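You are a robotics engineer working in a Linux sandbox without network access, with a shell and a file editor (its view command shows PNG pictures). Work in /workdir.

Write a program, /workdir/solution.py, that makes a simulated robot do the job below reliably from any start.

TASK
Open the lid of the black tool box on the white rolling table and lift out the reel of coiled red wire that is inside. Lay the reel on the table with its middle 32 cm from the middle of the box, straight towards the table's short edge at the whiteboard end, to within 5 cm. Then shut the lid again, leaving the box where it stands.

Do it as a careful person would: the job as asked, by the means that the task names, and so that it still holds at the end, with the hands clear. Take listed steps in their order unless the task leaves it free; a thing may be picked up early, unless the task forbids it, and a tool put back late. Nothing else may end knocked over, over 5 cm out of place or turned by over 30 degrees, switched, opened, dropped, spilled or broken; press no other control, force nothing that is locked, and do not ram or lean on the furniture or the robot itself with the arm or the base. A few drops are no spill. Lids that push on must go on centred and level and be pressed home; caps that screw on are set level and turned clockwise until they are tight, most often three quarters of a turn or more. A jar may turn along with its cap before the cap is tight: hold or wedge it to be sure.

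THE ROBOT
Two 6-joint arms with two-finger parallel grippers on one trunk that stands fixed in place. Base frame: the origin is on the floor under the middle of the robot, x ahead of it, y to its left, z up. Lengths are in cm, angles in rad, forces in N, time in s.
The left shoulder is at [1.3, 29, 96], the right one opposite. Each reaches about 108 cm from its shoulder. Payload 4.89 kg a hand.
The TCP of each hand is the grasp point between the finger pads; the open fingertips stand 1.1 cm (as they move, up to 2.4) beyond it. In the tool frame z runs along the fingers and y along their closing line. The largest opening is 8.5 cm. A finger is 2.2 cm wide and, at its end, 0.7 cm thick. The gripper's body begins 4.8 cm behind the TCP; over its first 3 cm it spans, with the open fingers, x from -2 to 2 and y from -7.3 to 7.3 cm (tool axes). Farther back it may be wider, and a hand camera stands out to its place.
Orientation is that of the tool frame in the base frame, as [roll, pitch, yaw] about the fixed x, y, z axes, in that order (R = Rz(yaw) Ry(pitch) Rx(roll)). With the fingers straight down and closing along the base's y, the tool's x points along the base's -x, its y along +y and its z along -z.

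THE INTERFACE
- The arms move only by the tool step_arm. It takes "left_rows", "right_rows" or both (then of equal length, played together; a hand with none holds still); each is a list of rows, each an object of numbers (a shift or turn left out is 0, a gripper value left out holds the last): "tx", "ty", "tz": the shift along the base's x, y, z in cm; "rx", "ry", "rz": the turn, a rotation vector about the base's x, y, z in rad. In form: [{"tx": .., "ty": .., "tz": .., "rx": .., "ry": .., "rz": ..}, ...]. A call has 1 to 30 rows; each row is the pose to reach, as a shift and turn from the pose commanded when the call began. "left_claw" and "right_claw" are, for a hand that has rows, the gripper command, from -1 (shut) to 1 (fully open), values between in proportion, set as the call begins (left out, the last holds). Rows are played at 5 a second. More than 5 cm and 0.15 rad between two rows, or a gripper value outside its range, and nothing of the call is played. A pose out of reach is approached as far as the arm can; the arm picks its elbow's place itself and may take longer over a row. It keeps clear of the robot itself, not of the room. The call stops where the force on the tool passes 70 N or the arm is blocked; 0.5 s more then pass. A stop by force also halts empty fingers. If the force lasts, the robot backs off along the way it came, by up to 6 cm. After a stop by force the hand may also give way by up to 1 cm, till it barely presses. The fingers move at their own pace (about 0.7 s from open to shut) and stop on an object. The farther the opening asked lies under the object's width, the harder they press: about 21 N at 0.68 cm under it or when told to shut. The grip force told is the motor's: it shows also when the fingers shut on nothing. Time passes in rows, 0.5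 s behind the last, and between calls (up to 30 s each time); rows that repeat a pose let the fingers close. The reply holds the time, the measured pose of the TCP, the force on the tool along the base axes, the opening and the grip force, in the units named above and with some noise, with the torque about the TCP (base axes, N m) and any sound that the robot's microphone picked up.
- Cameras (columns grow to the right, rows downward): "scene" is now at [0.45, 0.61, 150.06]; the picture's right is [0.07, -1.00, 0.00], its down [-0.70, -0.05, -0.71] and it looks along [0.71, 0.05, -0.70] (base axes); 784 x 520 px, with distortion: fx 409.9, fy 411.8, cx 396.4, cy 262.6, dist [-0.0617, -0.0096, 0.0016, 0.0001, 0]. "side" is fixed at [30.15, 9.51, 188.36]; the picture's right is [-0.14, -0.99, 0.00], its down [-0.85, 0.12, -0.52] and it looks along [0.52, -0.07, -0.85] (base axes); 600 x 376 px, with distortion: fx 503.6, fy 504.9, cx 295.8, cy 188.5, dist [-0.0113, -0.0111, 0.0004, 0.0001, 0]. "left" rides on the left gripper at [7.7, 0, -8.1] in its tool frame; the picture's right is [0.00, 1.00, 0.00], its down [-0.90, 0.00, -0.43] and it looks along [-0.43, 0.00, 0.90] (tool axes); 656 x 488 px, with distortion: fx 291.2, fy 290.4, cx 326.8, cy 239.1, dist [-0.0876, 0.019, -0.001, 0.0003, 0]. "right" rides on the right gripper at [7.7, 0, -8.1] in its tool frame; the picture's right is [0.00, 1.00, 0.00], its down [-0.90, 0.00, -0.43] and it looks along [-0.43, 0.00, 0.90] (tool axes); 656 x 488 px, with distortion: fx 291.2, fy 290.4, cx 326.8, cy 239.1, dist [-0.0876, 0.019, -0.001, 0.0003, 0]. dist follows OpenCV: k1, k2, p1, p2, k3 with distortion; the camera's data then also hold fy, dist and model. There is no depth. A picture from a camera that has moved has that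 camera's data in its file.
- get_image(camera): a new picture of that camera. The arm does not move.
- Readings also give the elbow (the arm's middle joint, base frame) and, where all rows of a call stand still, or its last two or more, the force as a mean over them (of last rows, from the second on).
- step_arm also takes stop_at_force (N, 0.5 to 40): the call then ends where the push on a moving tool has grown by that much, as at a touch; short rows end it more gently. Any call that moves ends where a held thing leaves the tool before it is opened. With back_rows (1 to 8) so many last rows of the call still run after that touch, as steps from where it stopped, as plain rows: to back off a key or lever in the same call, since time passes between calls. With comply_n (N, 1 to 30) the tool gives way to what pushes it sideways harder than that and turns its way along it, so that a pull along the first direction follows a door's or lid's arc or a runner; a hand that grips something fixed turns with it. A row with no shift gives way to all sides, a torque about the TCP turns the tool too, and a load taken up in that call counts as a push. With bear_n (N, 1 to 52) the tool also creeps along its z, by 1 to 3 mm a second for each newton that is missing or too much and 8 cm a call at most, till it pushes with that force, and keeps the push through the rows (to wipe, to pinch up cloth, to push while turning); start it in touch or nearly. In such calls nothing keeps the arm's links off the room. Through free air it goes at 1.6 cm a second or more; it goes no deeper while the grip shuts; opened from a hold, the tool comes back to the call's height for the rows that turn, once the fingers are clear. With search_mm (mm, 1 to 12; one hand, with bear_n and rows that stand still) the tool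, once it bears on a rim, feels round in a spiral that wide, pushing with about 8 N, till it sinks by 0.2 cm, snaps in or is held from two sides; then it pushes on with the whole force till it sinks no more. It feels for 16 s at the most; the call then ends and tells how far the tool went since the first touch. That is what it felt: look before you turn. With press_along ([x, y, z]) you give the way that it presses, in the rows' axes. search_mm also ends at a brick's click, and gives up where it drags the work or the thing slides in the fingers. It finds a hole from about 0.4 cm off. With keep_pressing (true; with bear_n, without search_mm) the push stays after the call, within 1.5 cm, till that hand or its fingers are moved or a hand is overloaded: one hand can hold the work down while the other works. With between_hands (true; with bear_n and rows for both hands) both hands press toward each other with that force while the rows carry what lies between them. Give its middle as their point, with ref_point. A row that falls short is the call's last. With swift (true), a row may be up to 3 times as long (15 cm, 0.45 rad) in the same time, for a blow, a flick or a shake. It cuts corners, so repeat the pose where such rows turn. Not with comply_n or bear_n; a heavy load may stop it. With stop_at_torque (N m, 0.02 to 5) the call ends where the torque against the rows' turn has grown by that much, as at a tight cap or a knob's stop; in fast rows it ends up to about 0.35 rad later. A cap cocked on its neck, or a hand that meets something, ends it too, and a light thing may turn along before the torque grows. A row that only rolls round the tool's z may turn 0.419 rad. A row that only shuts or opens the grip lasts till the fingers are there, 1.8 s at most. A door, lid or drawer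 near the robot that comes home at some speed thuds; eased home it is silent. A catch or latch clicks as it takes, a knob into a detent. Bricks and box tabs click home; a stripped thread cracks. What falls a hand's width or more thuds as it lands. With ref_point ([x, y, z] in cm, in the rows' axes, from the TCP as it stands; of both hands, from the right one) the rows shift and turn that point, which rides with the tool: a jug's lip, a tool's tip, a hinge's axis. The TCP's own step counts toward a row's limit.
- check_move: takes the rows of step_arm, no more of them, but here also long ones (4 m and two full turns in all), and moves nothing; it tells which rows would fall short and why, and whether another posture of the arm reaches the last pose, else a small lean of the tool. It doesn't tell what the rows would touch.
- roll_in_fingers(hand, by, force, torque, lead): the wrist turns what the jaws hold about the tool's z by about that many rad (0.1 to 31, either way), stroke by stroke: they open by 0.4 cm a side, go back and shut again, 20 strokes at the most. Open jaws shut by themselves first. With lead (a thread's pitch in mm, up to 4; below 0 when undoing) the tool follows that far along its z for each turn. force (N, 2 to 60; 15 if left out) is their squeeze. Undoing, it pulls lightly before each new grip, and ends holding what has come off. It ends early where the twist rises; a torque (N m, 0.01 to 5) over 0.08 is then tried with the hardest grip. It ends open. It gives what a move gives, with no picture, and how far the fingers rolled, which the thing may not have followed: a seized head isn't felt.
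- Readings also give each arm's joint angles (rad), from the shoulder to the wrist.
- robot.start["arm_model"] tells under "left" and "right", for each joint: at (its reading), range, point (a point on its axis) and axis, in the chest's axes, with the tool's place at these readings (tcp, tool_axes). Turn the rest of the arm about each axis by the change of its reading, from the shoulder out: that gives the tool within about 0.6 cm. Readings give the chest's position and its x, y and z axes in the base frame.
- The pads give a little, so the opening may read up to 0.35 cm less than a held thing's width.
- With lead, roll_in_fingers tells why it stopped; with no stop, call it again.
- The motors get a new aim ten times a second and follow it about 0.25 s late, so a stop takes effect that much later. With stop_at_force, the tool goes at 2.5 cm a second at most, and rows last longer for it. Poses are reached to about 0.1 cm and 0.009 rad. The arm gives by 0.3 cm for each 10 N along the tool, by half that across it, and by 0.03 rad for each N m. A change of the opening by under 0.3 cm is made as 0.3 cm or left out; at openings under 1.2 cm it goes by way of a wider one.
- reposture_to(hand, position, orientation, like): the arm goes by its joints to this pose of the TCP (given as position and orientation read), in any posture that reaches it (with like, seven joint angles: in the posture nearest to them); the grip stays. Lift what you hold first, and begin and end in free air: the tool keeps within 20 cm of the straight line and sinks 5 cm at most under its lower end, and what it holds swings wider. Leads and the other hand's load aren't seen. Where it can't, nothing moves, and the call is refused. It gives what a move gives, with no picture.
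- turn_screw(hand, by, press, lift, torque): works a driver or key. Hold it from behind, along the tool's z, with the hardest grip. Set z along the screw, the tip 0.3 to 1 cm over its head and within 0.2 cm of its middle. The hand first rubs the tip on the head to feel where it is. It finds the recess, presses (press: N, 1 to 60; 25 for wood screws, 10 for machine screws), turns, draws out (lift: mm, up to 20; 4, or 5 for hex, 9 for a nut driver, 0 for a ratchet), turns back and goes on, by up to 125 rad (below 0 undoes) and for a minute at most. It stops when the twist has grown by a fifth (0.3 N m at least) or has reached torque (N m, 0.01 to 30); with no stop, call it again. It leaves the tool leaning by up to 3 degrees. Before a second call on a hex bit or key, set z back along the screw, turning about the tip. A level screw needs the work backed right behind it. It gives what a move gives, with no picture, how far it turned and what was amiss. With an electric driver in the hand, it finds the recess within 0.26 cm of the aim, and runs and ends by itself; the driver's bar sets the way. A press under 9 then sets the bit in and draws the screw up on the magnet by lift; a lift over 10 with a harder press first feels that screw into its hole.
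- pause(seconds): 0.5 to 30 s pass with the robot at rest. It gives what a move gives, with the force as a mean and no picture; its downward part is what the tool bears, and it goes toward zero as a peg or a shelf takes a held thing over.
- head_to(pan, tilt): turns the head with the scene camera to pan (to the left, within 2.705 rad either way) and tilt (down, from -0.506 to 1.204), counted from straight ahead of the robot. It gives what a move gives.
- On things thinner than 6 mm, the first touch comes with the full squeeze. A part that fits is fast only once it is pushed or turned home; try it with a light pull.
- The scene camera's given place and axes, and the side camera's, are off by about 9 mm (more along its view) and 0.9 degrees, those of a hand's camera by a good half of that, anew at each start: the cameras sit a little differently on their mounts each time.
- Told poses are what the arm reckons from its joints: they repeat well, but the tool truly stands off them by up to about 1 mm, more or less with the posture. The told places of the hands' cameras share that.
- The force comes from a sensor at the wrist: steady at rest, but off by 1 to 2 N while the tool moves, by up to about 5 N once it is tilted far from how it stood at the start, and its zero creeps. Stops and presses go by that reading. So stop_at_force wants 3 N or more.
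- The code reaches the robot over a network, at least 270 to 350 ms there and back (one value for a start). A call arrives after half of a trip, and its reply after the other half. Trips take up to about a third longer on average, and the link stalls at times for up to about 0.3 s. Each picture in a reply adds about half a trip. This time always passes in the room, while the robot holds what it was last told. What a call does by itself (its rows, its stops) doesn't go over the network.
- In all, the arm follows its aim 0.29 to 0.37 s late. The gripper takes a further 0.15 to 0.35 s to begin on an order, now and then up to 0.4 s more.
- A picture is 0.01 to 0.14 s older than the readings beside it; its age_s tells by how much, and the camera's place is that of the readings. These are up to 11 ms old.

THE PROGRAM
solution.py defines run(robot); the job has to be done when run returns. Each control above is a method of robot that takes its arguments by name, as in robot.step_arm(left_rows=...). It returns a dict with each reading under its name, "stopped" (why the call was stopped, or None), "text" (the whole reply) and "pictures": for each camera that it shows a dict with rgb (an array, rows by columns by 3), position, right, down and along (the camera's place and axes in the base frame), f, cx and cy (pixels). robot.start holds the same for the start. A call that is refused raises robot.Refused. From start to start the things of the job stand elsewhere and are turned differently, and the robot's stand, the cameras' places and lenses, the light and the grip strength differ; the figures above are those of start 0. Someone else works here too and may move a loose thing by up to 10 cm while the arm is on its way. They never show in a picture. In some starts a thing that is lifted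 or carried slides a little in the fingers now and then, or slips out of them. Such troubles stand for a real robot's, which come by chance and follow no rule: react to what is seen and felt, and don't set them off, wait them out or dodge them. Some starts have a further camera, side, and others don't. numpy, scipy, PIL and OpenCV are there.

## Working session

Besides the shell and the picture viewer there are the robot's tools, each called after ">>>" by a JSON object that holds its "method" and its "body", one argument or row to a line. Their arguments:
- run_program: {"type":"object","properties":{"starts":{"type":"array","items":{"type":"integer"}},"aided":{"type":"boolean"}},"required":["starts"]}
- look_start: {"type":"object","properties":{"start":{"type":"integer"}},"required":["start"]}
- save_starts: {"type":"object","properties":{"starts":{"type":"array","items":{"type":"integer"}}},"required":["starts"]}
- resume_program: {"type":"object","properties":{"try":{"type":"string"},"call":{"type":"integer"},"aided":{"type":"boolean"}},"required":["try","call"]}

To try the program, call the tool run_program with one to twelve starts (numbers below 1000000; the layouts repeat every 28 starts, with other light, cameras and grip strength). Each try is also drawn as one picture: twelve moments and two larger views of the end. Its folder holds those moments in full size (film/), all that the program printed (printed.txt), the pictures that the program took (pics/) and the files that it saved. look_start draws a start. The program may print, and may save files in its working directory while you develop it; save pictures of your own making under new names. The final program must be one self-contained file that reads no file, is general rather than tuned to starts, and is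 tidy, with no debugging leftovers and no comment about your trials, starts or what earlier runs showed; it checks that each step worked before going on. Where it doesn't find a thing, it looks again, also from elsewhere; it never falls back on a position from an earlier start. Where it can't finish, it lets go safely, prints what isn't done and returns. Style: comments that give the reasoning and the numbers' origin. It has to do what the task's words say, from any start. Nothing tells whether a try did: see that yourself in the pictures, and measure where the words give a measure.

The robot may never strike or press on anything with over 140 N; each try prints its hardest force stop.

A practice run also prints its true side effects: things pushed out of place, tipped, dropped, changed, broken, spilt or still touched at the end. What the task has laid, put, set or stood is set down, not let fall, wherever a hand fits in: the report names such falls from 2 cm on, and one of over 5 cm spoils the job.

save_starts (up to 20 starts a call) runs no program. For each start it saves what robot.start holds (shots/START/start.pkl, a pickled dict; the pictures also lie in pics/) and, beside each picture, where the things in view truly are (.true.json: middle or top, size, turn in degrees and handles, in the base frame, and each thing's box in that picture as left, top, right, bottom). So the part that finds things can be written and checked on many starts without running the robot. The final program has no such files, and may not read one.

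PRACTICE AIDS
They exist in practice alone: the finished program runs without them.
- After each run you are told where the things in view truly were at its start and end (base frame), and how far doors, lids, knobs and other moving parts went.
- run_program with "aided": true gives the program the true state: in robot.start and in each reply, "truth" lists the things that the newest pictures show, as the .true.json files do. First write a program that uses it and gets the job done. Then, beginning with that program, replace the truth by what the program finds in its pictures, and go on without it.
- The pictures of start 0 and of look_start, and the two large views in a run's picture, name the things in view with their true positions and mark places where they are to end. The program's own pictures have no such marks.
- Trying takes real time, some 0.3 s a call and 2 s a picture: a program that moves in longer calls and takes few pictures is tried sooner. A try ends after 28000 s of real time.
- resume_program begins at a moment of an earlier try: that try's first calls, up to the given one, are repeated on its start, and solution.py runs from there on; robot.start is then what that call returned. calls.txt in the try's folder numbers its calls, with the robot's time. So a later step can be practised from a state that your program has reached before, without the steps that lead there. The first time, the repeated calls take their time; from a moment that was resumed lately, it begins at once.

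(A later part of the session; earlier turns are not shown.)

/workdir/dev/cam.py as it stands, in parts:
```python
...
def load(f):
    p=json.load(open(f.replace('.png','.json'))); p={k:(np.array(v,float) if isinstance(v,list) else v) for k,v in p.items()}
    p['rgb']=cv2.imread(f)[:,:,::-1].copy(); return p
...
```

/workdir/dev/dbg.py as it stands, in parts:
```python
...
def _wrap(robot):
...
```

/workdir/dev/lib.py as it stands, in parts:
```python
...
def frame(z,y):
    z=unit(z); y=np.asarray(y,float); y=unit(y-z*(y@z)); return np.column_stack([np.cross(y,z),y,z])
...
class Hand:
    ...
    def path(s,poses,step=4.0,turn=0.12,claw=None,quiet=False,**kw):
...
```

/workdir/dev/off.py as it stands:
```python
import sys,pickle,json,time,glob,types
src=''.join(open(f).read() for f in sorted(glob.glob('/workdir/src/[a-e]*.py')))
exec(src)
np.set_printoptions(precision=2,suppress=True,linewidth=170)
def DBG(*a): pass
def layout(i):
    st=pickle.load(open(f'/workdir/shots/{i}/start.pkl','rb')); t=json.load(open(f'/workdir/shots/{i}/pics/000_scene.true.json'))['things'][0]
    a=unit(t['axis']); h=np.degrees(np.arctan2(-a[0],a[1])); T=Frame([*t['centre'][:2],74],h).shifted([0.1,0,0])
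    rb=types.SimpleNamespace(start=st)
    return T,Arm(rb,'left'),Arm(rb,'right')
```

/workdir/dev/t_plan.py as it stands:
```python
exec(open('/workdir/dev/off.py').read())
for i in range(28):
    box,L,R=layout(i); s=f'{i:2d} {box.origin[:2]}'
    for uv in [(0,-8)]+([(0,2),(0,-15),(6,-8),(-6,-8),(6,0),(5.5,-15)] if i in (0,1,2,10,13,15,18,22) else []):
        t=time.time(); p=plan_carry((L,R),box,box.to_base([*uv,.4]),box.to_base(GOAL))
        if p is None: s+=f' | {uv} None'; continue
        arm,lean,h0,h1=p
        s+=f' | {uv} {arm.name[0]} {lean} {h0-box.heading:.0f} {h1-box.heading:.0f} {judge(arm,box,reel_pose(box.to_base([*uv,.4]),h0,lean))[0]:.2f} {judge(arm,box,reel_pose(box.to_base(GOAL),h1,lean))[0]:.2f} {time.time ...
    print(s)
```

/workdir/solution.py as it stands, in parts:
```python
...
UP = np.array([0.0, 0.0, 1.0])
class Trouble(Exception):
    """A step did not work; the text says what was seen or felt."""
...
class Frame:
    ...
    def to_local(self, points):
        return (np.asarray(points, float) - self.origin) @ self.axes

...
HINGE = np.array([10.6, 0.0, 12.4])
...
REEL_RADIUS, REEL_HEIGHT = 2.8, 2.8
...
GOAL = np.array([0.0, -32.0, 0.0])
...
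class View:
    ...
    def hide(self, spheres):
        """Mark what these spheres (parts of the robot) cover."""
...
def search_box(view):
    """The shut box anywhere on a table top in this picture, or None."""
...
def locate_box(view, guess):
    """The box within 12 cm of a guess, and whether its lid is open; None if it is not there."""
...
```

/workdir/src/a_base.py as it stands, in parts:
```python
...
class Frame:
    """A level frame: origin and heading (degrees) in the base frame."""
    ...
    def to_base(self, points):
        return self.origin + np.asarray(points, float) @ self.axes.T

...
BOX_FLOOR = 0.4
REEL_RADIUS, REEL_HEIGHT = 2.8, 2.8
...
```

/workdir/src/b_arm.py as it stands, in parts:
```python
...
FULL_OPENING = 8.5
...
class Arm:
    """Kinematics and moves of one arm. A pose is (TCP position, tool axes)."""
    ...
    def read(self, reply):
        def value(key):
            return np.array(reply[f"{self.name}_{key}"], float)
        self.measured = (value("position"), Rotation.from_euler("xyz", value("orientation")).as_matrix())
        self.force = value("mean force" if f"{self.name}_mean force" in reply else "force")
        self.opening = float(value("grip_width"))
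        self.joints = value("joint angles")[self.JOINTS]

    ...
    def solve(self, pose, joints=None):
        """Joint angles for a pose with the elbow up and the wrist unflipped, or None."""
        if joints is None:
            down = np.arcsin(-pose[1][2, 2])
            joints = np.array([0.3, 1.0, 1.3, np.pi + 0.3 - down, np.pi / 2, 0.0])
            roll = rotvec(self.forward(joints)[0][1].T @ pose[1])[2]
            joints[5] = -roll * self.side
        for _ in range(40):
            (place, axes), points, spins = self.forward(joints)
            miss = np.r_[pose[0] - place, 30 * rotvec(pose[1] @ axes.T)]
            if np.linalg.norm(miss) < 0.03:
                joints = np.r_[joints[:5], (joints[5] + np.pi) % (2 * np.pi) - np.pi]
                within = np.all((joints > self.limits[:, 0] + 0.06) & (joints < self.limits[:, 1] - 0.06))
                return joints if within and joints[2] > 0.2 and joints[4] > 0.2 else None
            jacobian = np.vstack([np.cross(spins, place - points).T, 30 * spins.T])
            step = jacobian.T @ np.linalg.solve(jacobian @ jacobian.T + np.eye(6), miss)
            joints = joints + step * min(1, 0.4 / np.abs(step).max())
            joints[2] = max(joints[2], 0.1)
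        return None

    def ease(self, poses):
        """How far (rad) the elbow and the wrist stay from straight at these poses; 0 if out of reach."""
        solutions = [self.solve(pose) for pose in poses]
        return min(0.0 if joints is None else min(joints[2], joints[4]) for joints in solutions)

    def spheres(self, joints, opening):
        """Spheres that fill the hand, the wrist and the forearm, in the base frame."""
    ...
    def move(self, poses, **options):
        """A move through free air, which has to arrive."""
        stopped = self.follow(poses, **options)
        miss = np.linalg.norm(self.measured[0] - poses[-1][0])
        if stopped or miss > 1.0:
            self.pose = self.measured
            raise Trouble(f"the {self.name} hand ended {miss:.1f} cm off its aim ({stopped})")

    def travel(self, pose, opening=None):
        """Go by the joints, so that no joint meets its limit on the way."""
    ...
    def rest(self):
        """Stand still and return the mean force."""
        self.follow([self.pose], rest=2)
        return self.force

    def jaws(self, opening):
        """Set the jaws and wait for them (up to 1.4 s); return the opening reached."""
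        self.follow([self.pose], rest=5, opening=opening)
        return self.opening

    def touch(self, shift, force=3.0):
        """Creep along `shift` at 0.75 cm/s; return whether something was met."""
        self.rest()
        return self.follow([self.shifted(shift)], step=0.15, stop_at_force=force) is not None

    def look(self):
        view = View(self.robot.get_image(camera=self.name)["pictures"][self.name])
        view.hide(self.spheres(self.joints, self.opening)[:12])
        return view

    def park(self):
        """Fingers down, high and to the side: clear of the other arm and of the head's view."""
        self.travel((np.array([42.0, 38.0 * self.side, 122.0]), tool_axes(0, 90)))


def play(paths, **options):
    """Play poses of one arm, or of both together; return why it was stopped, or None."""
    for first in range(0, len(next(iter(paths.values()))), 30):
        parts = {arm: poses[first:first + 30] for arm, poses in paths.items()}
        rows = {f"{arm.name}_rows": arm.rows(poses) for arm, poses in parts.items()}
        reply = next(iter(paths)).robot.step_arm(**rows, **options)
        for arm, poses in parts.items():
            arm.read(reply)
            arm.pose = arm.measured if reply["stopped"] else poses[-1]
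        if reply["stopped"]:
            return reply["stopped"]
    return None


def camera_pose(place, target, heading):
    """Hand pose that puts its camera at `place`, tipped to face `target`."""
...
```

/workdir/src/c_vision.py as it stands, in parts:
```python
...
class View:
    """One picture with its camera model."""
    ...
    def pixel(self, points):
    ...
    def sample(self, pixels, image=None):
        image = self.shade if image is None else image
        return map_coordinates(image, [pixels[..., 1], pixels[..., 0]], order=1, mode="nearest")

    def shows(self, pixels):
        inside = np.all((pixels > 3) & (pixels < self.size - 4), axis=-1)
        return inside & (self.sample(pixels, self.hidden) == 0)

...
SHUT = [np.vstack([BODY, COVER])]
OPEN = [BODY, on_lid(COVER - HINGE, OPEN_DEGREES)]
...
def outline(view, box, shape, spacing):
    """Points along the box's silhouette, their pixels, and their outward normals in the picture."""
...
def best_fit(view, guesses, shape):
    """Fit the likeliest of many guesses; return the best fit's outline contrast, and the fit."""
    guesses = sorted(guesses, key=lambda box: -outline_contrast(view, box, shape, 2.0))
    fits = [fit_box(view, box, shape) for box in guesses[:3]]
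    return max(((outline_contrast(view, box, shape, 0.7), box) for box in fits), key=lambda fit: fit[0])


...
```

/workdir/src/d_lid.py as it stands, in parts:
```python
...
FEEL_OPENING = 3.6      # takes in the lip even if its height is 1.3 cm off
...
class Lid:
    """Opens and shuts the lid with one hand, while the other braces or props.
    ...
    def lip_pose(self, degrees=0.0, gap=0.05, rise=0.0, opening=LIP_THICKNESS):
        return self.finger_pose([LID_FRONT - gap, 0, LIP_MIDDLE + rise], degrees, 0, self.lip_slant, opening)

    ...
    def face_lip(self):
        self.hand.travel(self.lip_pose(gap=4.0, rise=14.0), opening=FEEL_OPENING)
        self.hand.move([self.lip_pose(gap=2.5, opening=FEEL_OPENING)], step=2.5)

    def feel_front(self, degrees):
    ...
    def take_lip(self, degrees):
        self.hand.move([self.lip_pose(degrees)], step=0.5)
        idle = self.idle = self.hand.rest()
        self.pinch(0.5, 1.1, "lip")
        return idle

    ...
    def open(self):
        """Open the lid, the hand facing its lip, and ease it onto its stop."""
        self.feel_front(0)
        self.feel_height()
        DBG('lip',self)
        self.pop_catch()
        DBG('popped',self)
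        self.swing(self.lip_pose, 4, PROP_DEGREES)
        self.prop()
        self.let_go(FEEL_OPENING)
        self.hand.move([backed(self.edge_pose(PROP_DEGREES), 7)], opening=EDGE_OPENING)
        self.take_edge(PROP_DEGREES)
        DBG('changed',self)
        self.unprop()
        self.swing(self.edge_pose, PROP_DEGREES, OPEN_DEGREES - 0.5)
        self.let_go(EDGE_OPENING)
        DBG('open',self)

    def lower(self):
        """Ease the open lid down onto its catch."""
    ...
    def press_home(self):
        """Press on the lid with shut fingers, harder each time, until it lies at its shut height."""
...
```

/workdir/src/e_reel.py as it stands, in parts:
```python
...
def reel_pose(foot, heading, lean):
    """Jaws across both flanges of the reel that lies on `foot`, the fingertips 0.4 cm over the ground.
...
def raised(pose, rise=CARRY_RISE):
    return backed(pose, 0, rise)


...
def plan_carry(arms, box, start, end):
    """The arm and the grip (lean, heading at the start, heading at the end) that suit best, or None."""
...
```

```bash
cd /workdir && sed -i 's/down = np.arcsin(-pose\[1\]\[2, 2\])/down = np.arcsin(np.clip(-pose[1][2, 2], -1, 1))/' src/b_arm.py && python3 dev/t_plan.py
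```

```text
 0 [86.57  9.53] | (0, -8) l 0 60 60 1.00 1.00 0.1s | (0, 2) l 8 60 60 1.00 1.00 0.6s | (0, -15) l 16 270 330 0.98 1.00 0.4s | (6, -8) l 24 0 0 0.91 1.00 1.0s | (-6, -8) l 16 180 180 0.71 0.71 0.6s | (6, 0) l 24 0 0 0.91 1.00 1.3s | (5.5, -15) None
 1 [85.  32.2] | (0, -8) l -8 120 120 1.00 1.00 0.6s | (0, 2) l -8 120 120 1.00 1.00 0.6s | (0, -15) l 16 270 330 0.98 1.00 0.9s | (6, -8) l 24 0 0 0.91 1.00 1.2s | (-6, -8) l -24 0 90 0.59 0.91 1.1s | (6, 0) l 24 0 0 0.91 1.00 1.3s | (5.5, -15) None
 2 [88.6 13. ] | (0, -8) r -24 240 240 0.83 1.00 1.9s | (0, 2) None | (0, -15) None | (6, -8) None | (-6, -8) None | (6, 0) None | (5.5, -15) None
 3 [80.77  8.33] | (0, -8) l 0 60 60 1.00 1.00 0.1s
 4 [81.27  7.83] | (0, -8) l 0 60 60 1.00 1.00 0.1s
 5 [86.67  9.53] | (0, -8) l 0 60 60 1.00 1.00 0.1s
 6 [85.  23.4] | (0, -8) l 16 300 330 1.00 1.00 1.2s
 7 [85.  28.1] | (0, -8) l -16 120 120 1.00 1.00 1.0s
 8 [85.27 10.93] | (0, -8) l 0 60 60 1.00 1.00 0.1s
 9 [86.2 13. ] | (0, -8) r -16 240 240 0.97 1.00 1.2s
10 [ 85.  -10.4] | (0, -8) r 0 60 60 1.00 1.00 0.2s | (0, 2) r 0 60 60 1.00 1.00 0.2s | (0, -15) r 16 270 210 0.98 1.00 0.5s | (6, -8) r 24 0 0 0.91 1.00 1.0s | (-6, -8) r 0 0 0 0.43 1.00 1.1s | (6, 0) r 24 0 0 0.91 1.00 1.5s | (5.5, -15) None
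11 [85.   2.1] | (0, -8) r 0 60 60 0.90 1.00 0.4s
12 [85. -6.] | (0, -8) r 0 60 60 1.00 1.00 0.2s
13 [85.5 13. ] | (0, -8) r -16 240 240 1.00 1.00 1.3s | (0, 2) r 24 60 60 0.62 1.00 1.9s | (0, -15) r -24 120 120 0.50 1.00 1.4s | (6, -8) r 24 0 0 0.57 1.00 1.8s | (-6, -8) r 0 0 0 0.42 1.00 0.8s | (6, 0) None | (5.5, -15) None
14 [85.  -6.1] | (0, -8) r 0 60 60 1.00 1.00 0.1s
15 [90.  33.6] | (0, -8) l 16 300 330 1.00 1.00 0.8s | (0, 2) l 16 300 330 1.00 1.00 0.8s | (0, -15) l 16 270 330 0.98 1.00 0.8s | (6, -8) l 24 0 0 0.91 1.00 1.0s | (-6, -8) None | (6, 0) l 24 0 0 0.90 1.00 1.2s | (5.5, -15) None
16 [84.5 13. ] | (0, -8) r -16 240 240 1.00 1.00 1.6s
17 [85.  25.4] | (0, -8) l -16 120 120 1.00 1.00 1.4s
18 [81.7 18. ] | (0, -8) r -16 240 240 1.00 1.00 0.8s | (0, 2) l 16 300 330 1.00 0.93 1.1s | (0, -15) l 16 270 330 0.98 0.93 0.6s | (6, -8) l 24 0 0 0.91 1.00 0.8s | (-6, -8) r 0 0 0 0.42 1.00 0.6s | (6, 0) l 24 0 0 0.91 1.00 1.0s | (5.5, -15) None
19 [85.  15.8] | (0, -8) r -16 240 240 0.90 1.00 1.3s
20 [82.3 18. ] | (0, -8) r -16 240 240 1.00 1.00 0.8s
21 [85. -1.] | (0, -8) r 0 60 60 1.00 1.00 0.2s
22 [85.  18.4] | (0, -8) l 24 270 330 1.00 1.00 1.7s | (0, 2) l 24 270 330 1.00 1.00 1.4s | (0, -15) l 24 270 330 1.00 1.00 1.2s | (6, -8) l 24 0 330 0.91 1.00 1.3s | (-6, -8) None | (6, 0) l 24 0 330 0.91 1.00 1.5s | (5.5, -15) None
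23 [81.6 18. ] | (0, -8) r -16 240 240 1.00 1.00 0.8s
24 [85.   3.2] | (0, -8) r -8 270 270 1.00 1.00 0.3s
25 [84.7 13. ] | (0, -8) r -16 240 240 1.00 1.00 0.9s
26 [81.9 18. ] | (0, -8) r -16 240 240 1.00 1.00 0.7s
27 [85.  -0.7] | (0, -8) r 0 60 60 1.00 1.00 0.1s
```

```bash
cd /workdir && python3 - <<'EOF'
c=open('src/c_vision.py').read()
c=c.rstrip('\n')+'''


def find_reel(view, box):
    """The spot (on the table's level) under the reel, if it lies flat in the box or near it; else None.

    The picture is redrawn as from straight above, at the height of the upper
    flange. There the reel is a light ring round a dark red hole, 1.8 cm wide.
    """
    cell = 0.15
    u, v = np.meshgrid(np.arange(-23, 35, cell), np.arange(-48, 21, cell), indexing="ij")
    pixels = view.pixel(box.to_base(np.dstack([u, v, np.full(u.shape, REEL_HEIGHT + BOX_FLOOR / 2)])))
    shade = view.sample(pixels)
    red, green = (np.log(view.sample(pixels, cv2.blur(view.rgb[..., i], (3, 3))) + 10) for i in (0, 1))
    x, y = np.mgrid[-17:18, -17:18] * cell
    radius, sector = np.hypot(x, y), np.floor(np.arctan2(y, x) / (np.pi / 4)) % 8
    hole, ring = radius < 0.7, (radius > 1.2) & (radius < 2.4)

    def mean(image, mask):
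        return cv2.filter2D(image.astype(np.float32), -1, (mask / mask.sum()).astype(np.float32))

    darker = np.min([mean(shade, ring & (sector == k)) for k in range(8)], axis=0) - mean(shade, hole)
    redder = mean(red - green, hole) - mean(red - green, ring)
    score = np.minimum(darker, 3 * redder) * (mean(view.shows(pixels), ring) > 0.9)
    best = np.unravel_index(np.argmax(score), score.shape)
    DBG('reel',None,np.array([u[best],v[best],score[best],darker[best],redder[best],score[np.hypot(u-u[best],v-v[best])>3].max()]))
    if score[best] < 0.3:
        return None
    near = (np.hypot(u - u[best], v - v[best]) < 1.0) & (score > 0.7 * score[best])
    return box.to_base([u[near].mean(), v[near].mean(), 0])
'''
open('src/c_vision.py','w').write(c)
EOF
cat > /tmp/t.py <<'EOF'
exec(open('/workdir/dev/off.py').read())
sys.path.insert(0,'dev'); from cam import load
def DBG(*a): print(a)
box=Frame([82.9,17.8,74],-0.5)
for f in ('054','057'):
    p=load(f'runs/013_start18/pics/{f}_left.png'); v=View(p); t=time.time(); print(find_reel(v,box),time.time()-t)
EOF
python3 /tmp/t.py
```

```text
('reel', None, array([-0.35, -8.4 ,  1.84,  1.84,  0.66,  0.1 ]))
[82.44  9.36 74.  ] 0.23414874076843262
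('reel', None, array([-0.05, -8.4 ,  1.88,  1.88,  0.63,  0.16]))
[82.79  9.37 74.  ] 0.22373247146606445
```

```bash
cd /workdir && python3 - <<'EOF'
b=open('src/b_arm.py').read()
b=b.replace('''        reply = next(iter(paths)).robot.step_arm(**rows, **options)
''','''        try:
            reply = robot.step_arm(**rows, **options)
        except robot.Refused as refusal:
            raise Trouble(f"a move was refused: {refusal}") from refusal
''').replace('''    for first in range(0, len(next(iter(paths.values()))), 30):
''','''    robot = next(iter(paths)).robot
    for first in range(0, max(map(len, paths.values())), 30):
''')
open('src/b_arm.py','w').write(b)
d=open('src/d_lid.py').read()
d=d.replace('''        self.hand.move([self.lip_pose(gap=2.5, opening=FEEL_OPENING)], step=2.5)
''','''        self.hand.rest()
        self.hand.move([self.lip_pose(gap=2.5, opening=FEEL_OPENING)], stop_at_force=6.0)
''')
d=d.replace('''        """Open the lid, the hand facing its lip, and ease it onto its stop."""
''','''        """Open the lid and ease it onto its stop."""
        self.face_lip()
''')
open('src/d_lid.py','w').write(d)
EOF
cat >> src/e_reel.py <<'EOF'


def set_down(arm, pose):
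    """Lower the held reel until it stands, let go, and rise."""
    arm.move([raised(pose, 3.0)], step=2.0)
    # A reel that has slid in the fingers lands early; a second touch tells that from a false stop.
    landed = arm.touch(-4.0 * UP)
    if landed and arm.measured[0][2] > pose[0][2] + 0.5:
        landed = arm.touch((pose[0][2] - 1.0 - arm.pose[0][2]) * UP)
    DBG('landed',None,landed,arm.measured[0]-pose[0],arm.opening)
    arm.jaws(FULL_OPENING)
    arm.move([raised(arm.pose, 4.0), raised(pose)], step=2.0)
    if not landed:
        raise Trouble("the reel did not meet the table")


def carry(arm, pick, place):
    """From above the reel: take it, lift it over the rim, and set it down."""
    arm.move([raised(pick, 5.0)], step=2.0)
    arm.rest()
    arm.move([pick], step=0.4, stop_at_force=5.0)
    if abs(arm.jaws(0) - 2 * REEL_RADIUS) > 0.5:
        raise Trouble(f"the jaws shut to {arm.opening:.1f} cm, not on the reel")
    DBG('gripped',None,arm.opening)
    arm.move([raised(pick, 1.0), raised(pick), raised(place)], step=1.5)
    if arm.opening < 2 * REEL_RADIUS - 1.5:
        raise Trouble("the reel slipped out of the fingers")
    DBG('carried',None,arm.opening)
    set_down(arm, place)
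EOF
cat > src/f_job.py <<'EOF'


# --------------------------------------------------------------------- job

TRIES = 5
HEAD_POSES = [(0.1, 0.65), (0.6, 0.7), (-0.5, 0.7), (0.1, 0.95), (0.1, 0.4)]
# Places of a hand's camera and the points it faces, in the box frame.
BOX_LOOKS = [((-24, 0, 46), (3, 0, 12)), ((-30, -14, 50), (3, 0, 12)), ((-30, 14, 50), (3, 0, 12))]
REEL_LOOKS = [((-12, -6, 42), (0, -6, 0)), ((-16, -32, 42), (0, -32, 0)), ((-12, 10, 42), (0, 10, 0))]


class Job:
    def __init__(self, robot):
        self.robot = robot
        self.arms = [Arm(robot, "left"), Arm(robot, "right")]
        self.box = self.view = None
        self.latched = True

    def nearest(self, point):
        return sorted(self.arms, key=lambda arm: np.linalg.norm(self.box.to_base(point) - arm.pivots[0]))

    def make_room(self, arm):
        for other in self.arms:
            if other is not arm:
                other.park()

    def head_view(self):
        view = View(self.robot.get_image(camera="scene")["pictures"]["scene"])
        for arm in self.arms:
            view.hide(arm.spheres(arm.joints, arm.opening))
        return view

    def hand_views(self, looks, arms):
        """Pictures from each of these places that an arm can reach."""
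        for place, target in looks:
            pose = camera_pose(self.box.to_base(place), self.box.to_base(target), self.box.heading)
            for arm in [arm for arm in arms if arm.ease([pose])][:1]:
                self.make_room(arm)
                arm.travel(pose, opening=FULL_OPENING)
                yield arm.look()

    def find_box(self):
        self.make_room(None)
        for pan, tilt in HEAD_POSES:
            self.robot.head_to(pan=pan, tilt=tilt)
            self.box = search_box(self.head_view())
            if self.box:
                return
        raise Trouble("no shut black box is in sight")

    def choose_lid(self):
        arms = self.nearest(HINGE)
        for lid in (Lid(self.box, *arms), Lid(self.box, *arms[::-1])):
            if lid.in_reach:
                return lid
        raise Trouble("the lid is out of reach")

    def survey(self):
        """Look at the box from close by, update its place, and return whether it is open."""
        lid = self.choose_lid()
        for self.view in self.hand_views(BOX_LOOKS, [lid.hand, lid.helper]):
            found = locate_box(self.view, self.box)
            if found:
                box, is_open = found
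                DBG('survey',None,self.box.to_local(box.origin),box.heading-self.box.heading,is_open)
                # A place known by touch is better than a picture's, unless the box has moved since.
                moved = np.linalg.norm(box.origin - self.box.origin) > 1.8 or abs(box.heading - self.box.heading) > 3.5
                if self.latched or moved:
                    self.box = box
                return is_open
        raise Trouble("the box is not where it was seen")

    def bring_lid(self, wanted_open):
        """Open or shut the lid from whatever state it is in, until a picture shows it so."""
        for _ in range(TRIES):
            is_open = self.survey()
            if is_open == wanted_open and (is_open or self.latched):
                return
            lid = self.choose_lid()
            self.make_room(lid.hand)
            try:
                if is_open:
                    lid.lower()
                if not self.latched:
                    lid.press_home()
                self.latched = not wanted_open
                if wanted_open:
                    lid.open()
            except Trouble as trouble:
                print("Trying again:", trouble)
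                raise
            self.box = lid.box
        raise Trouble("the lid would not " + ("open" if wanted_open else "shut"))

    def search_reel(self):
        views = itertools.chain([self.view], self.hand_views(REEL_LOOKS, self.nearest(GOAL / 2)))
        for view in views:
            reel = find_reel(view, self.box)
            if reel is not None:
                return reel
        raise Trouble("the reel is not in sight")

    def foot(self, reel):
        inside = np.all(np.abs(self.box.to_local(reel)[:2]) < [10, 20])
        return reel + BOX_FLOOR * inside * UP

    def lay_reel(self):
        goal = self.box.to_base(GOAL)
        for _ in range(2 * TRIES):
            reel = self.search_reel()
            if np.linalg.norm(reel - goal) < 2.5:
                return
            plan = plan_carry(self.arms, self.box, self.foot(reel), goal)
            if plan is None:
                raise Trouble("the reel is out of reach")
            arm, lean, heading, last_heading = plan
            DBG('plan',None,arm.name,lean,heading-self.box.heading,last_heading-self.box.heading)
            self.make_room(arm)
            arm.travel(raised(reel_pose(self.foot(reel), heading, lean)), opening=FULL_OPENING)
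            # A last look from right above, as the reel may have been moved meanwhile.
            self.view = arm.look()
            seen = find_reel(self.view, self.box)
            if seen is None or np.linalg.norm(seen - reel) > 1.5:
                continue
            carry(arm, reel_pose(self.foot(seen), heading, lean), reel_pose(goal, last_heading, lean))
            self.view = arm.look()
        raise Trouble("the reel would not stay on its place")


def run(robot):
    _wrap(robot)
    job = Job(robot)
    job.find_box()
    job.bring_lid(True)
    job.lay_reel()
    job.bring_lid(False)
    job.lay_reel()
    job.make_room(None)
EOF
cat > dev/mk.sh <<'EOF'
#!/bin/bash
cd /workdir; cat src/[a-f]*.py dev/dbg.py $1 > solution.py; python3 -m py_compile solution.py
EOF
sed -i 's/\[a-e\]/[a-f]/' dev/off.py; sed -i "s/DBG('pop %.1f.*//" src/d_lid.py; dev/mk.sh
```

```text
(no output)
```

>>> {"method": "run_program", "body": {
  "starts": [19,8,10,2],
  "aided": true
}}

```text
start 19: the program ran to its end; ended at 332 s after 142 calls; force stops 0; side effects: none; picture: runs/017_start19/film.png
truly, at the start (base frame, cm): tool box lid middle [84.9, 15.8, 90.7], turned to -0.0 degrees (shut 0.0, open 105.0); rolling table top top [98.5, 41.8, 74.0], turned -90.0 degrees
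truly, at the end (base frame, cm): tool box lid middle [88.1, 15.2, 90.7], turned to -0.0 degrees (shut 0.0, open 105.0); wire reel middle [89.6, -16.8, 75.4], turned -90.0 degrees; rolling table top top [98.5, 41.8, 74.0], turned -90.0 degrees
truly, parts that move: tool box lid turns from 0 (shut) to 105 (open) degrees: -0 at the start, -0 to 105 on the way, -0 at the end
   >> left_mean force: [0.44, -0.43, -0.04] ['left_mean force', 'right_mean force', "right joints allow a turn about the tool's z of"]
locate 0.8923334805470593 0.6289422867145944
survey [-1.02 -0.36  0.  ] -0.9062975382553096 False
lip w 3.64 F [-0.8  0.5 -1.6] angle -0.0 hinge-est [-0.1  -0.06 -0.01] dyaw 0.3
popped w 0.8 F [3.04 0.03 0.92] angle 2.3 hinge-est [ 0.1  -0.05 -0.01] dyaw 0.3
propped w 0.8 F [ 1.19 -0.76 -0.71] angle 49.3 hinge-est [ 0.3  -0.15 -0.01] dyaw 0.3 [ 0.01  0.   -0.48]
changed w 1.32 F [ 0.29 -0.2   0.11] angle 49.2 hinge-est [ 0.3  -0.15 -0.01] dyaw 0.3
open w 5.04 F [0.83 0.2  1.87] angle 105.0 hinge-est [ 0.3  -0.15 -0.01] dyaw 0.3
locate 0.4798278074998122 0.8111552397410074
survey [0.8  0.21 0.  ] -0.7489862231344868 True
reel [ 1.   -8.1   1.01  1.57  0.34  0.13]
plan right -24 240.0 240.0
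reel [ 0.85 -8.55  0.84  1.76  0.28  0.13]
gripped 5.55
carried 5.55
landed True [0.02 0.01 0.02] 5.55
reel [  0.7  -32.1    1.21   2.1    0.4    0.12]
locate 0.5128417748671311 0.825127919514974
survey [ 0.79 -0.47  0.  ] 0.7365771343571104 True
regrip w 1.28 F [ 2.19 -0.25  2.34] angle 104.6 hinge-est [ 0.3  -0.15 -0.01] dyaw 0.3
propped w 1.32 F [ 1.26 -3.9  -2.39] angle 49.7 hinge-est [ 0.2  -0.05 -0.01] dyaw 0.3 [-0.01 -0.07 -0.36]
before w 3.6 F [ 0.78 -0.53 -0.19] angle 49.4 hinge-est [ 0.2  -0.05 -0.01] dyaw 0.3
felt w 3.6 F [-0.42 -0.43  1.21] angle 49.5 hinge-est [-0.33 -0.05 -0.01] dyaw 0.3
changed w 1.0 F [-1.45  0.13  1.27] angle 50.6 hinge-est [-0.33 -0.05 -0.01] dyaw 0.3
ajar w 0.96 F [-2.18 -0.25 -0.77] angle 2.3 hinge-est [-0.23 -0.05 -0.01] dyaw 0.3
away w 3.6 F [-0.11  0.07 -1.81] angle 2.4 hinge-est [-0.23 -0.05 -0.01] dyaw 0.3
first w 0.0 F [ 1.29 -0.22  3.09] angle 2.3 hinge-est [ 2.57 -0.24 -0.01] dyaw 2.0 0.9319721733686492
   >> heard: click ['heard', 'stopped in row 15 (left hand)']
pressed w 0.0 F [-0.71 -0.13  5.79] angle -0.0 hinge-est [ 2.57 -0.24 -0.01] dyaw 2.0 0.11197217336864185
then w 0.0 F [ 0.89 -0.73  2.59] angle -0.0 hinge-est [ 2.57 -0.24 -0.01] dyaw 2.0 0.11197217336864185
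locate 0.9131849573013631 0.432562255859375
survey [ 3.12 -0.64  0.  ] 1.9132580149917895 False
reel [ -4.4  -30.6    1.4    1.68   0.47   0.61]
plan right 8 0.0 0.0
reel [ -4.7  -30.45   1.8    2.14   0.6    0.24]
gripped 5.6
carried 5.6
landed True [ 0.02  0.02 -0.01] 5.6
reel [ -0.05 -31.35   1.88   2.11   0.63   0.25]

start 8: the program ran to its end; ended at 278 s after 126 calls; force stops 0; side effects: none; picture: runs/017_start8/film.png
truly, at the start (base frame, cm): tool box lid middle [85.2, 11.0, 90.7], turned to -0.0 degrees (shut 0.0, open 105.0)
truly, at the end (base frame, cm): tool box lid middle [85.5, 10.7, 90.7], turned to -0.0 degrees (shut 0.0, open 105.0); wire reel middle [62.2, -11.9, 75.4], turned -135.0 degrees
truly, parts that move: tool box lid turns from 0 (shut) to 105 (open) degrees: -0 at the start, -0 to 105 on the way, -0 at the end
   >> left_mean force: [0.04, -0.63, 0.01] ['left_mean force', 'right_mean force', "right joints allow a turn about the tool's z of"]
locate 0.9572848444399626 0.3945261764526367
survey [4.59 1.53 0.  ] -0.9588460788524245 False
lip w 3.67 F [-1.13  0.28  0.2 ] angle -0.0 hinge-est [-0.09  0.13 -0.01] dyaw 0.2
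   >> the right forearm leant on something, up to 7 N ['the right forearm leant on something, up to 7 N']
popped w 0.79 F [5.46 0.67 1.76] angle 1.9 hinge-est [ 0.05  0.14 -0.01] dyaw 0.2
propped w 0.79 F [ 1.08 -0.65 -0.92] angle 49.5 hinge-est [ 0.19  0.14 -0.01] dyaw 0.2 [-0.02 -0.04 -0.58]
changed w 1.32 F [ 0.48 -0.03 -0.18] angle 49.5 hinge-est [ 0.19  0.14 -0.01] dyaw 0.2
open w 5.04 F [1.01 0.56 1.35] angle 105.0 hinge-est [ 0.19  0.14 -0.01] dyaw 0.2
locate 0.4380468792385525 0.7462810675303141
survey [ 0.33 -0.42  0.  ] 0.8639701459683522 True
reel [ 0.55 -7.95  0.98  1.61  0.33  0.12]
plan left 0 60.0 60.0
reel [ 0.4  -7.65  0.96  1.74  0.32  0.2 ]
gripped 5.56
carried 5.56
landed True [0.04 0.01 0.02] 5.56
reel [ -0.2  -32.25   0.66   1.91   0.22   0.46]
locate 0.4435310363769531 0.7493639787038168
survey [ 0.35 -0.38  0.  ] 0.9048697375381849 True
regrip w 1.27 F [2.27 0.66 2.53] angle 104.8 hinge-est [ 0.19  0.14 -0.01] dyaw 0.2
propped w 1.32 F [-0.31 -2.65 -0.95] angle 49.7 hinge-est [ 0.12  0.06 -0.01] dyaw -0.2 [-0.    0.04 -0.5 ]
before w 3.67 F [ 0.14 -0.27 -0.21] angle 49.6 hinge-est [ 0.12  0.06 -0.01] dyaw -0.2
felt w 3.67 F [-0.28  0.15  0.59] angle 49.6 hinge-est [-0.35  0.06 -0.01] dyaw -0.2
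changed w 1.0 F [-1.27 -0.25  1.35] angle 50.8 hinge-est [-0.35  0.06 -0.01] dyaw -0.2
ajar w 0.96 F [-2.42  3.1  -0.68] angle 2.3 hinge-est [-0.21  0.07 -0.01] dyaw -0.2
away w 3.6 F [-0.77  0.23 -1.16] angle 2.3 hinge-est [-0.21  0.07 -0.01] dyaw -0.2
first w 0.0 F [ 1.14 -0.96  1.94] angle 2.1 hinge-est [-0.21  0.07 -0.01] dyaw -0.2 0.7669721733686572
   >> heard: click ['heard', 'stopped in row 13 (left hand)']
pressed w 0.0 F [ 0.23 -1.6   4.14] angle -0.0 hinge-est [-0.21  0.07 -0.01] dyaw -0.2 0.09697217336865549
then w 0.0 F [ 0.79 -0.75  0.74] angle -0.0 hinge-est [-0.21  0.07 -0.01] dyaw -0.2 0.11697217336865151
locate 0.9175016784667969 0.6770622730255127
survey [ 0.01 -0.01  0.  ] -0.2960581067513459 False
reel [ -0.65 -31.8    0.88   1.54   0.29   0.24]

start 10: the program ran to its end; ended at 273 s after 125 calls; force stops 0; side effects: none; picture: runs/017_start10/film.png
truly, at the start (base frame, cm): tool box lid middle [84.9, -10.4, 90.7], turned to -0.0 degrees (shut 0.0, open 105.0); rolling table top top [98.5, 15.6, 74.0], turned -90.0 degrees
truly, at the end (base frame, cm): tool box lid middle [87.9, -9.8, 90.7], turned to -0.0 degrees (shut 0.0, open 105.0); wire reel middle [85.6, -42.8, 75.4], turned -89.0 degrees; rolling table top top [98.5, 15.6, 74.0], turned -90.0 degrees
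truly, parts that move: tool box lid turns from 0 (shut) to 105 (open) degrees: -0 at the start, -0 to 105 on the way, -0 at the end
   >> left_mean force: [-0.16, 0.04, -0.25] ['left_mean force', 'right_mean force', "left joints allow a turn about the tool's z of"]
locate 0.6516693602217004 0.4291149061553332
survey [1.33 1.8  0.  ] 2.356444306137514 False
lip w 3.67 F [-1.85  2.34  1.  ] angle -0.0 hinge-est [-0.04 -0.21  0.1 ] dyaw -1.3
popped w 0.8 F [ 3.36 -1.56 -0.1 ] angle 2.2 hinge-est [ 0.16 -0.21  0.1 ] dyaw -1.3
propped w 0.8 F [ 3.9   1.76 -2.57] angle 49.5 hinge-est [ 0.26 -0.11  0.1 ] dyaw -1.3 [ 0.01  0.   -0.31]
changed w 1.33 F [ 0.81  0.16 -0.31] angle 49.3 hinge-est [ 0.16 -0.11  0.1 ] dyaw -1.3
open w 5.04 F [ 0.5  -1.46  1.26] angle 105.0 hinge-est [0.16 0.09 0.1 ] dyaw -1.3
locate 0.47050819396972654 0.7254101435343424
survey [-0.24  0.83  0.  ] -1.1449075066726961 True
reel [ 0.25 -7.35  0.94  1.75  0.31  0.12]
plan right 0 60.0 60.0
reel [-0.05 -7.35  0.97  1.71  0.32  0.12]
gripped 5.56
carried 5.56
landed True [ 0.06 -0.04  0.09] 5.56
reel [ -0.2  -32.25   0.97   1.79   0.32   0.09]
locate 0.4539315150334285 0.7535405366317086
survey [-0.19  0.84  0.  ] -1.2937718872216515 True
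regrip w 1.29 F [2.01 0.27 2.24] angle 104.8 hinge-est [0.16 0.09 0.1 ] dyaw -1.3
propped w 1.33 F [-1.59  3.18 -0.07] angle 50.0 hinge-est [ 0.06 -0.11  0.1 ] dyaw -0.7 [-0.03 -0.06 -0.2 ]
before w 3.57 F [ 1.28 -0.18  0.43] angle 49.8 hinge-est [ 0.06 -0.11  0.1 ] dyaw -0.7
felt w 3.6 F [0.49 0.54 1.83] angle 49.9 hinge-est [-0.28 -0.11  0.1 ] dyaw -0.7
changed w 1.01 F [-2.15 -0.7   1.04] angle 50.6 hinge-est [-0.28 -0.11  0.1 ] dyaw -0.7
ajar w 0.94 F [-1.63 -0.2  -2.06] angle 2.3 hinge-est [-0.18 -0.11  0.1 ] dyaw -0.7
away w 3.6 F [-0.28 -0.83 -2.45] angle 2.3 hinge-est [-0.08 -0.11  0.1 ] dyaw -0.7
   >> heard: click ['heard']
first w 0.0 F [ 0.56 -3.45 -1.05] angle -0.0 hinge-est [ 2.62 -0.07  0.1 ] dyaw -3.6 0.0969721733686697
pressed w 0.0 F [ 0.78 -2.86 -0.55] angle -0.0 hinge-est [ 2.62 -0.07  0.1 ] dyaw -3.6 0.0969721733686697
then w 0.0 F [-0.23 -3.34 -0.65] angle -0.0 hinge-est [ 2.62 -0.07  0.1 ] dyaw -3.6 0.1069721733686606
locate 0.6753637790679932 0.42275930910694354
survey [2.34 0.39 0.  ] -2.0122810480684707 False
reel [ -1.85 -32.4    1.27   1.59   0.42   0.62]

start 2: the program ran to its end; ended at 351 s after 148 calls; force stops 0; side effects: none; picture: runs/017_start2/film.png
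truly, at the start (base frame, cm): tool box lid middle [88.5, 13.0, 90.7], turned to -0.0 degrees (shut 0.0, open 105.0); rolling table top top [102.1, 39.0, 74.0], turned -90.0 degrees
truly, at the end (base frame, cm): tool box lid middle [91.5, 12.4, 90.7], turned to -0.0 degrees (shut 0.0, open 105.0); wire reel middle [93.0, -20.0, 75.4], turned -91.0 degrees; rolling table top top [102.1, 39.0, 74.0], turned -90.0 degrees
truly, parts that move: tool box lid turns from 0 (shut) to 105 (open) degrees: -0 at the start, -0 to 105 on the way, -0 at the end
   >> left_mean force: [0.38, -0.22, -0.2] ['left_mean force', 'right_mean force', "right joints allow a turn about the tool's z of"]
locate 0.7781046817177221 0.5825929844633062
survey [-2.5  -1.25  0.  ] -1.5193234890155134 False
lip w 3.6 F [4.37 5.62 0.8 ] angle -0.0 hinge-est [-0.12  0.39  0.09] dyaw 0.3
popped w 0.8 F [ 5.14 -0.42  0.76] angle 2.1 hinge-est [-0.02  0.39  0.09] dyaw 0.3
propped w 0.8 F [-0.3  -4.38 -1.72] angle 49.5 hinge-est [0.08 0.29 0.09] dyaw 0.3 [ 0.05  0.02 -0.56]
changed w 1.32 F [ 0.3  -0.15  0.  ] angle 49.2 hinge-est [0.08 0.29 0.09] dyaw 0.3
open w 5.04 F [-2.04 -3.34  1.28] angle 105.0 hinge-est [0.08 0.29 0.09] dyaw 0.3
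locate 0.4342587675367083 0.5466208457946777
locate 0.5007950237819127 0.7664729335851836
survey [-0.44  0.06  0.  ] -0.6345373435891114 True
reel [-0.35 -8.25  0.72  1.42  0.24  0.13]
plan right -16 210.0 210.0
reel [ 0.25 -7.95  0.56  1.87  0.19  0.16]
gripped 5.56
carried 5.56
landed True [-0.04 -0.01  0.04] 5.56
reel [  0.25 -31.95   0.95   1.89   0.32   0.13]
locate 0.42056022371564594 0.5229680893268991
locate 0.499234676361084 0.7521195247255522
survey [-0.42  0.08  0.  ] -0.5766605626758506 True
regrip w 1.27 F [ 2.29 -0.31  2.59] angle 104.7 hinge-est [0.08 0.29 0.09] dyaw 0.3
propped w 1.32 F [ 3.48  0.52 -2.17] angle 49.3 hinge-est [0.08 0.29 0.09] dyaw 0.3 [ 0.02 -0.02 -0.56]
before w 3.6 F [-0.1  -0.41 -0.25] angle 49.2 hinge-est [0.08 0.29 0.09] dyaw 0.3
felt w 3.6 F [-1.3  -0.42  0.85] angle 49.3 hinge-est [-0.26  0.29  0.09] dyaw 0.3
changed w 0.99 F [-1.72  0.21  1.42] angle 50.3 hinge-est [-0.26  0.29  0.09] dyaw 0.3
ajar w 0.97 F [ 1.69  3.38 -0.43] angle 2.3 hinge-est [-0.16  0.29  0.09] dyaw 0.3
away w 3.6 F [ 3.07  3.49 -1.78] angle 2.3 hinge-est [-0.16  0.29  0.09] dyaw 0.3
   >> heard: click ['heard']
first w 0.0 F [-1.6  -2.14  0.92] angle -0.0 hinge-est [2.54 0.5  0.09] dyaw 3.7 0.1419721733686572
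pressed w 0.0 F [-2.3  -1.84  2.42] angle -0.0 hinge-est [2.54 0.5  0.09] dyaw 3.7 0.1419721733686572
then w 0.0 F [-1.3  -2.34  0.52] angle -0.0 hinge-est [2.54 0.5  0.09] dyaw 3.7 0.1519721733686481
locate 0.9157034556070963 0.3841546117043009
survey [ 1.94 -0.68  0.  ] 3.5471185945851422 False
reel [ -5.   -30.75   1.     1.57   0.33   0.68]
plan right 8 0.0 0.0
reel [ -4.25 -31.05   1.     2.15   0.33   0.32]
gripped 5.56
carried 5.56
landed True [0.08 0.04 0.05] 5.56
reel [ -0.05 -31.95   1.15   2.18   0.38   0.28]
```

```bash
cd /workdir && ls runs/017_start2/pics/*.png runs/017_start10/pics/*_right.png | grep -v side | tr '\n' ' '; sed -n 1,45p runs/017_start8/calls.txt | tr '\n' ';'; cat > /tmp/t.py <<'EOF'
exec(open('/workdir/dev/off.py').read())
sys.path.insert(0,'dev'); from cam import load
ims=[]
for run,i,name in (('runs/017_start2',2,'left'),('runs/017_start10',10,'right'),('runs/017_start8',8,'left')):
    box,L,R=layout(i)
    for f,shape in zip(sorted(glob.glob(f'{run}/pics/*_{name}.png'))[:2],(SHUT,OPEN)):
        p=load(f); v=View(p); c,b=best_fit(v,[box],shape)
        im=p['rgb'][:,:,::-1].copy(); _,px,n=outline(v,b,shape,1.0)
        for q in px: cv2.circle(im,tuple(map(int,np.round(q))),1,(0,255,0),-1)
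        print(f,c,box.to_local(b.origin),b.heading-box.heading); ims.append(im)
cv2.imwrite('/tmp/m.png',np.vstack([np.hstack(ims[0::2]),np.hstack(ims[1::2])]))
EOF
python3 /tmp/t.py
```

```text
runs/017_start10/pics/000_right.png runs/017_start10/pics/009_right.png runs/017_start10/pics/077_right.png runs/017_start10/pics/081_right.png runs/017_start10/pics/095_right.png runs/017_start10/pics/099_right.png runs/017_start10/pics/153_right.png runs/017_start2/pics/000_left.png runs/017_start2/pics/000_right.png runs/017_start2/pics/000_scene.png runs/017_start2/pics/005_scene.png runs/017_start2/pics/009_left.png runs/017_start2/pics/081_left.png runs/017_start2/pics/085_left.png runs/017_start2/pics/089_right.png runs/017_start2/pics/103_right.png runs/017_start2/pics/107_left.png runs/017_start2/pics/110_left.png runs/017_start2/pics/165_left.png runs/017_start2/pics/168_right.png runs/017_start2/pics/181_right.png 1 1.8 s step_arm;2 4.5 s step_arm;3 5.9 s head_to;4 6.3 s get_image;5 8.7 s step_arm;6 11.8 s step_arm;7 12.1 s get_image;8 14.3 s step_arm;9 19.2 s step_arm;10 20.7 s step_arm;11 27.3 s step_arm;12 28.4 s step_arm;13 29.9 s step_arm;14 33.7 s step_arm;15 34.8 s step_arm;16 36.3 s step_arm;17 39.5 s step_arm;18 39.9 s get_image;19 41.5 s step_arm;20 43.0 s step_arm;21 45.8 s step_arm;22 50.7 s step_arm;23 54.8 s step_arm;24 56.3 s step_arm;25 57.6 s step_arm;26 59.2 s step_arm;27 60.7 s step_arm;28 62.2 s step_arm;29 63.7 s step_arm;30 65.2 s step_arm;31 66.7 s step_arm;32 68.2 s step_arm;33 69.8 s step_arm;34 71.2 s step_arm;35 72.8 s step_arm;36 74.1 s step_arm;37 77.3 s step_arm;38 77.7 s get_image;39 82.5 s step_arm;40 84.6 s step_arm;41 86.6 s step_arm;42 88.1 s step_arm;43 90.7 s step_arm;44 91.0 s get_image;45 93.9 s step_arm;runs/017_start2/pics/000_left.png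 0.77822086267304 [-1.18 -0.53  0.  ] 0.6010300006857446
runs/017_start2/pics/009_left.png 0.4023931622505188 [-0.52  1.78  0.  ] -3.992607506333474
runs/017_start10/pics/000_right.png 0.6912681178042763 [0.69 0.81 0.  ] 1.0743106545235175
runs/017_start10/pics/009_right.png 0.308946430683136 [-0.58  0.27  0.  ] 0.7289370049268978
runs/017_start8/pics/000_left.png 0.7064426768909801 [-0.17  0.04  0.  ] -1.1522975696309885
runs/017_start8/pics/009_left.png 0.3247230052947998 [ 0.16 -0.41  0.  ] 0.6544386459683409
```

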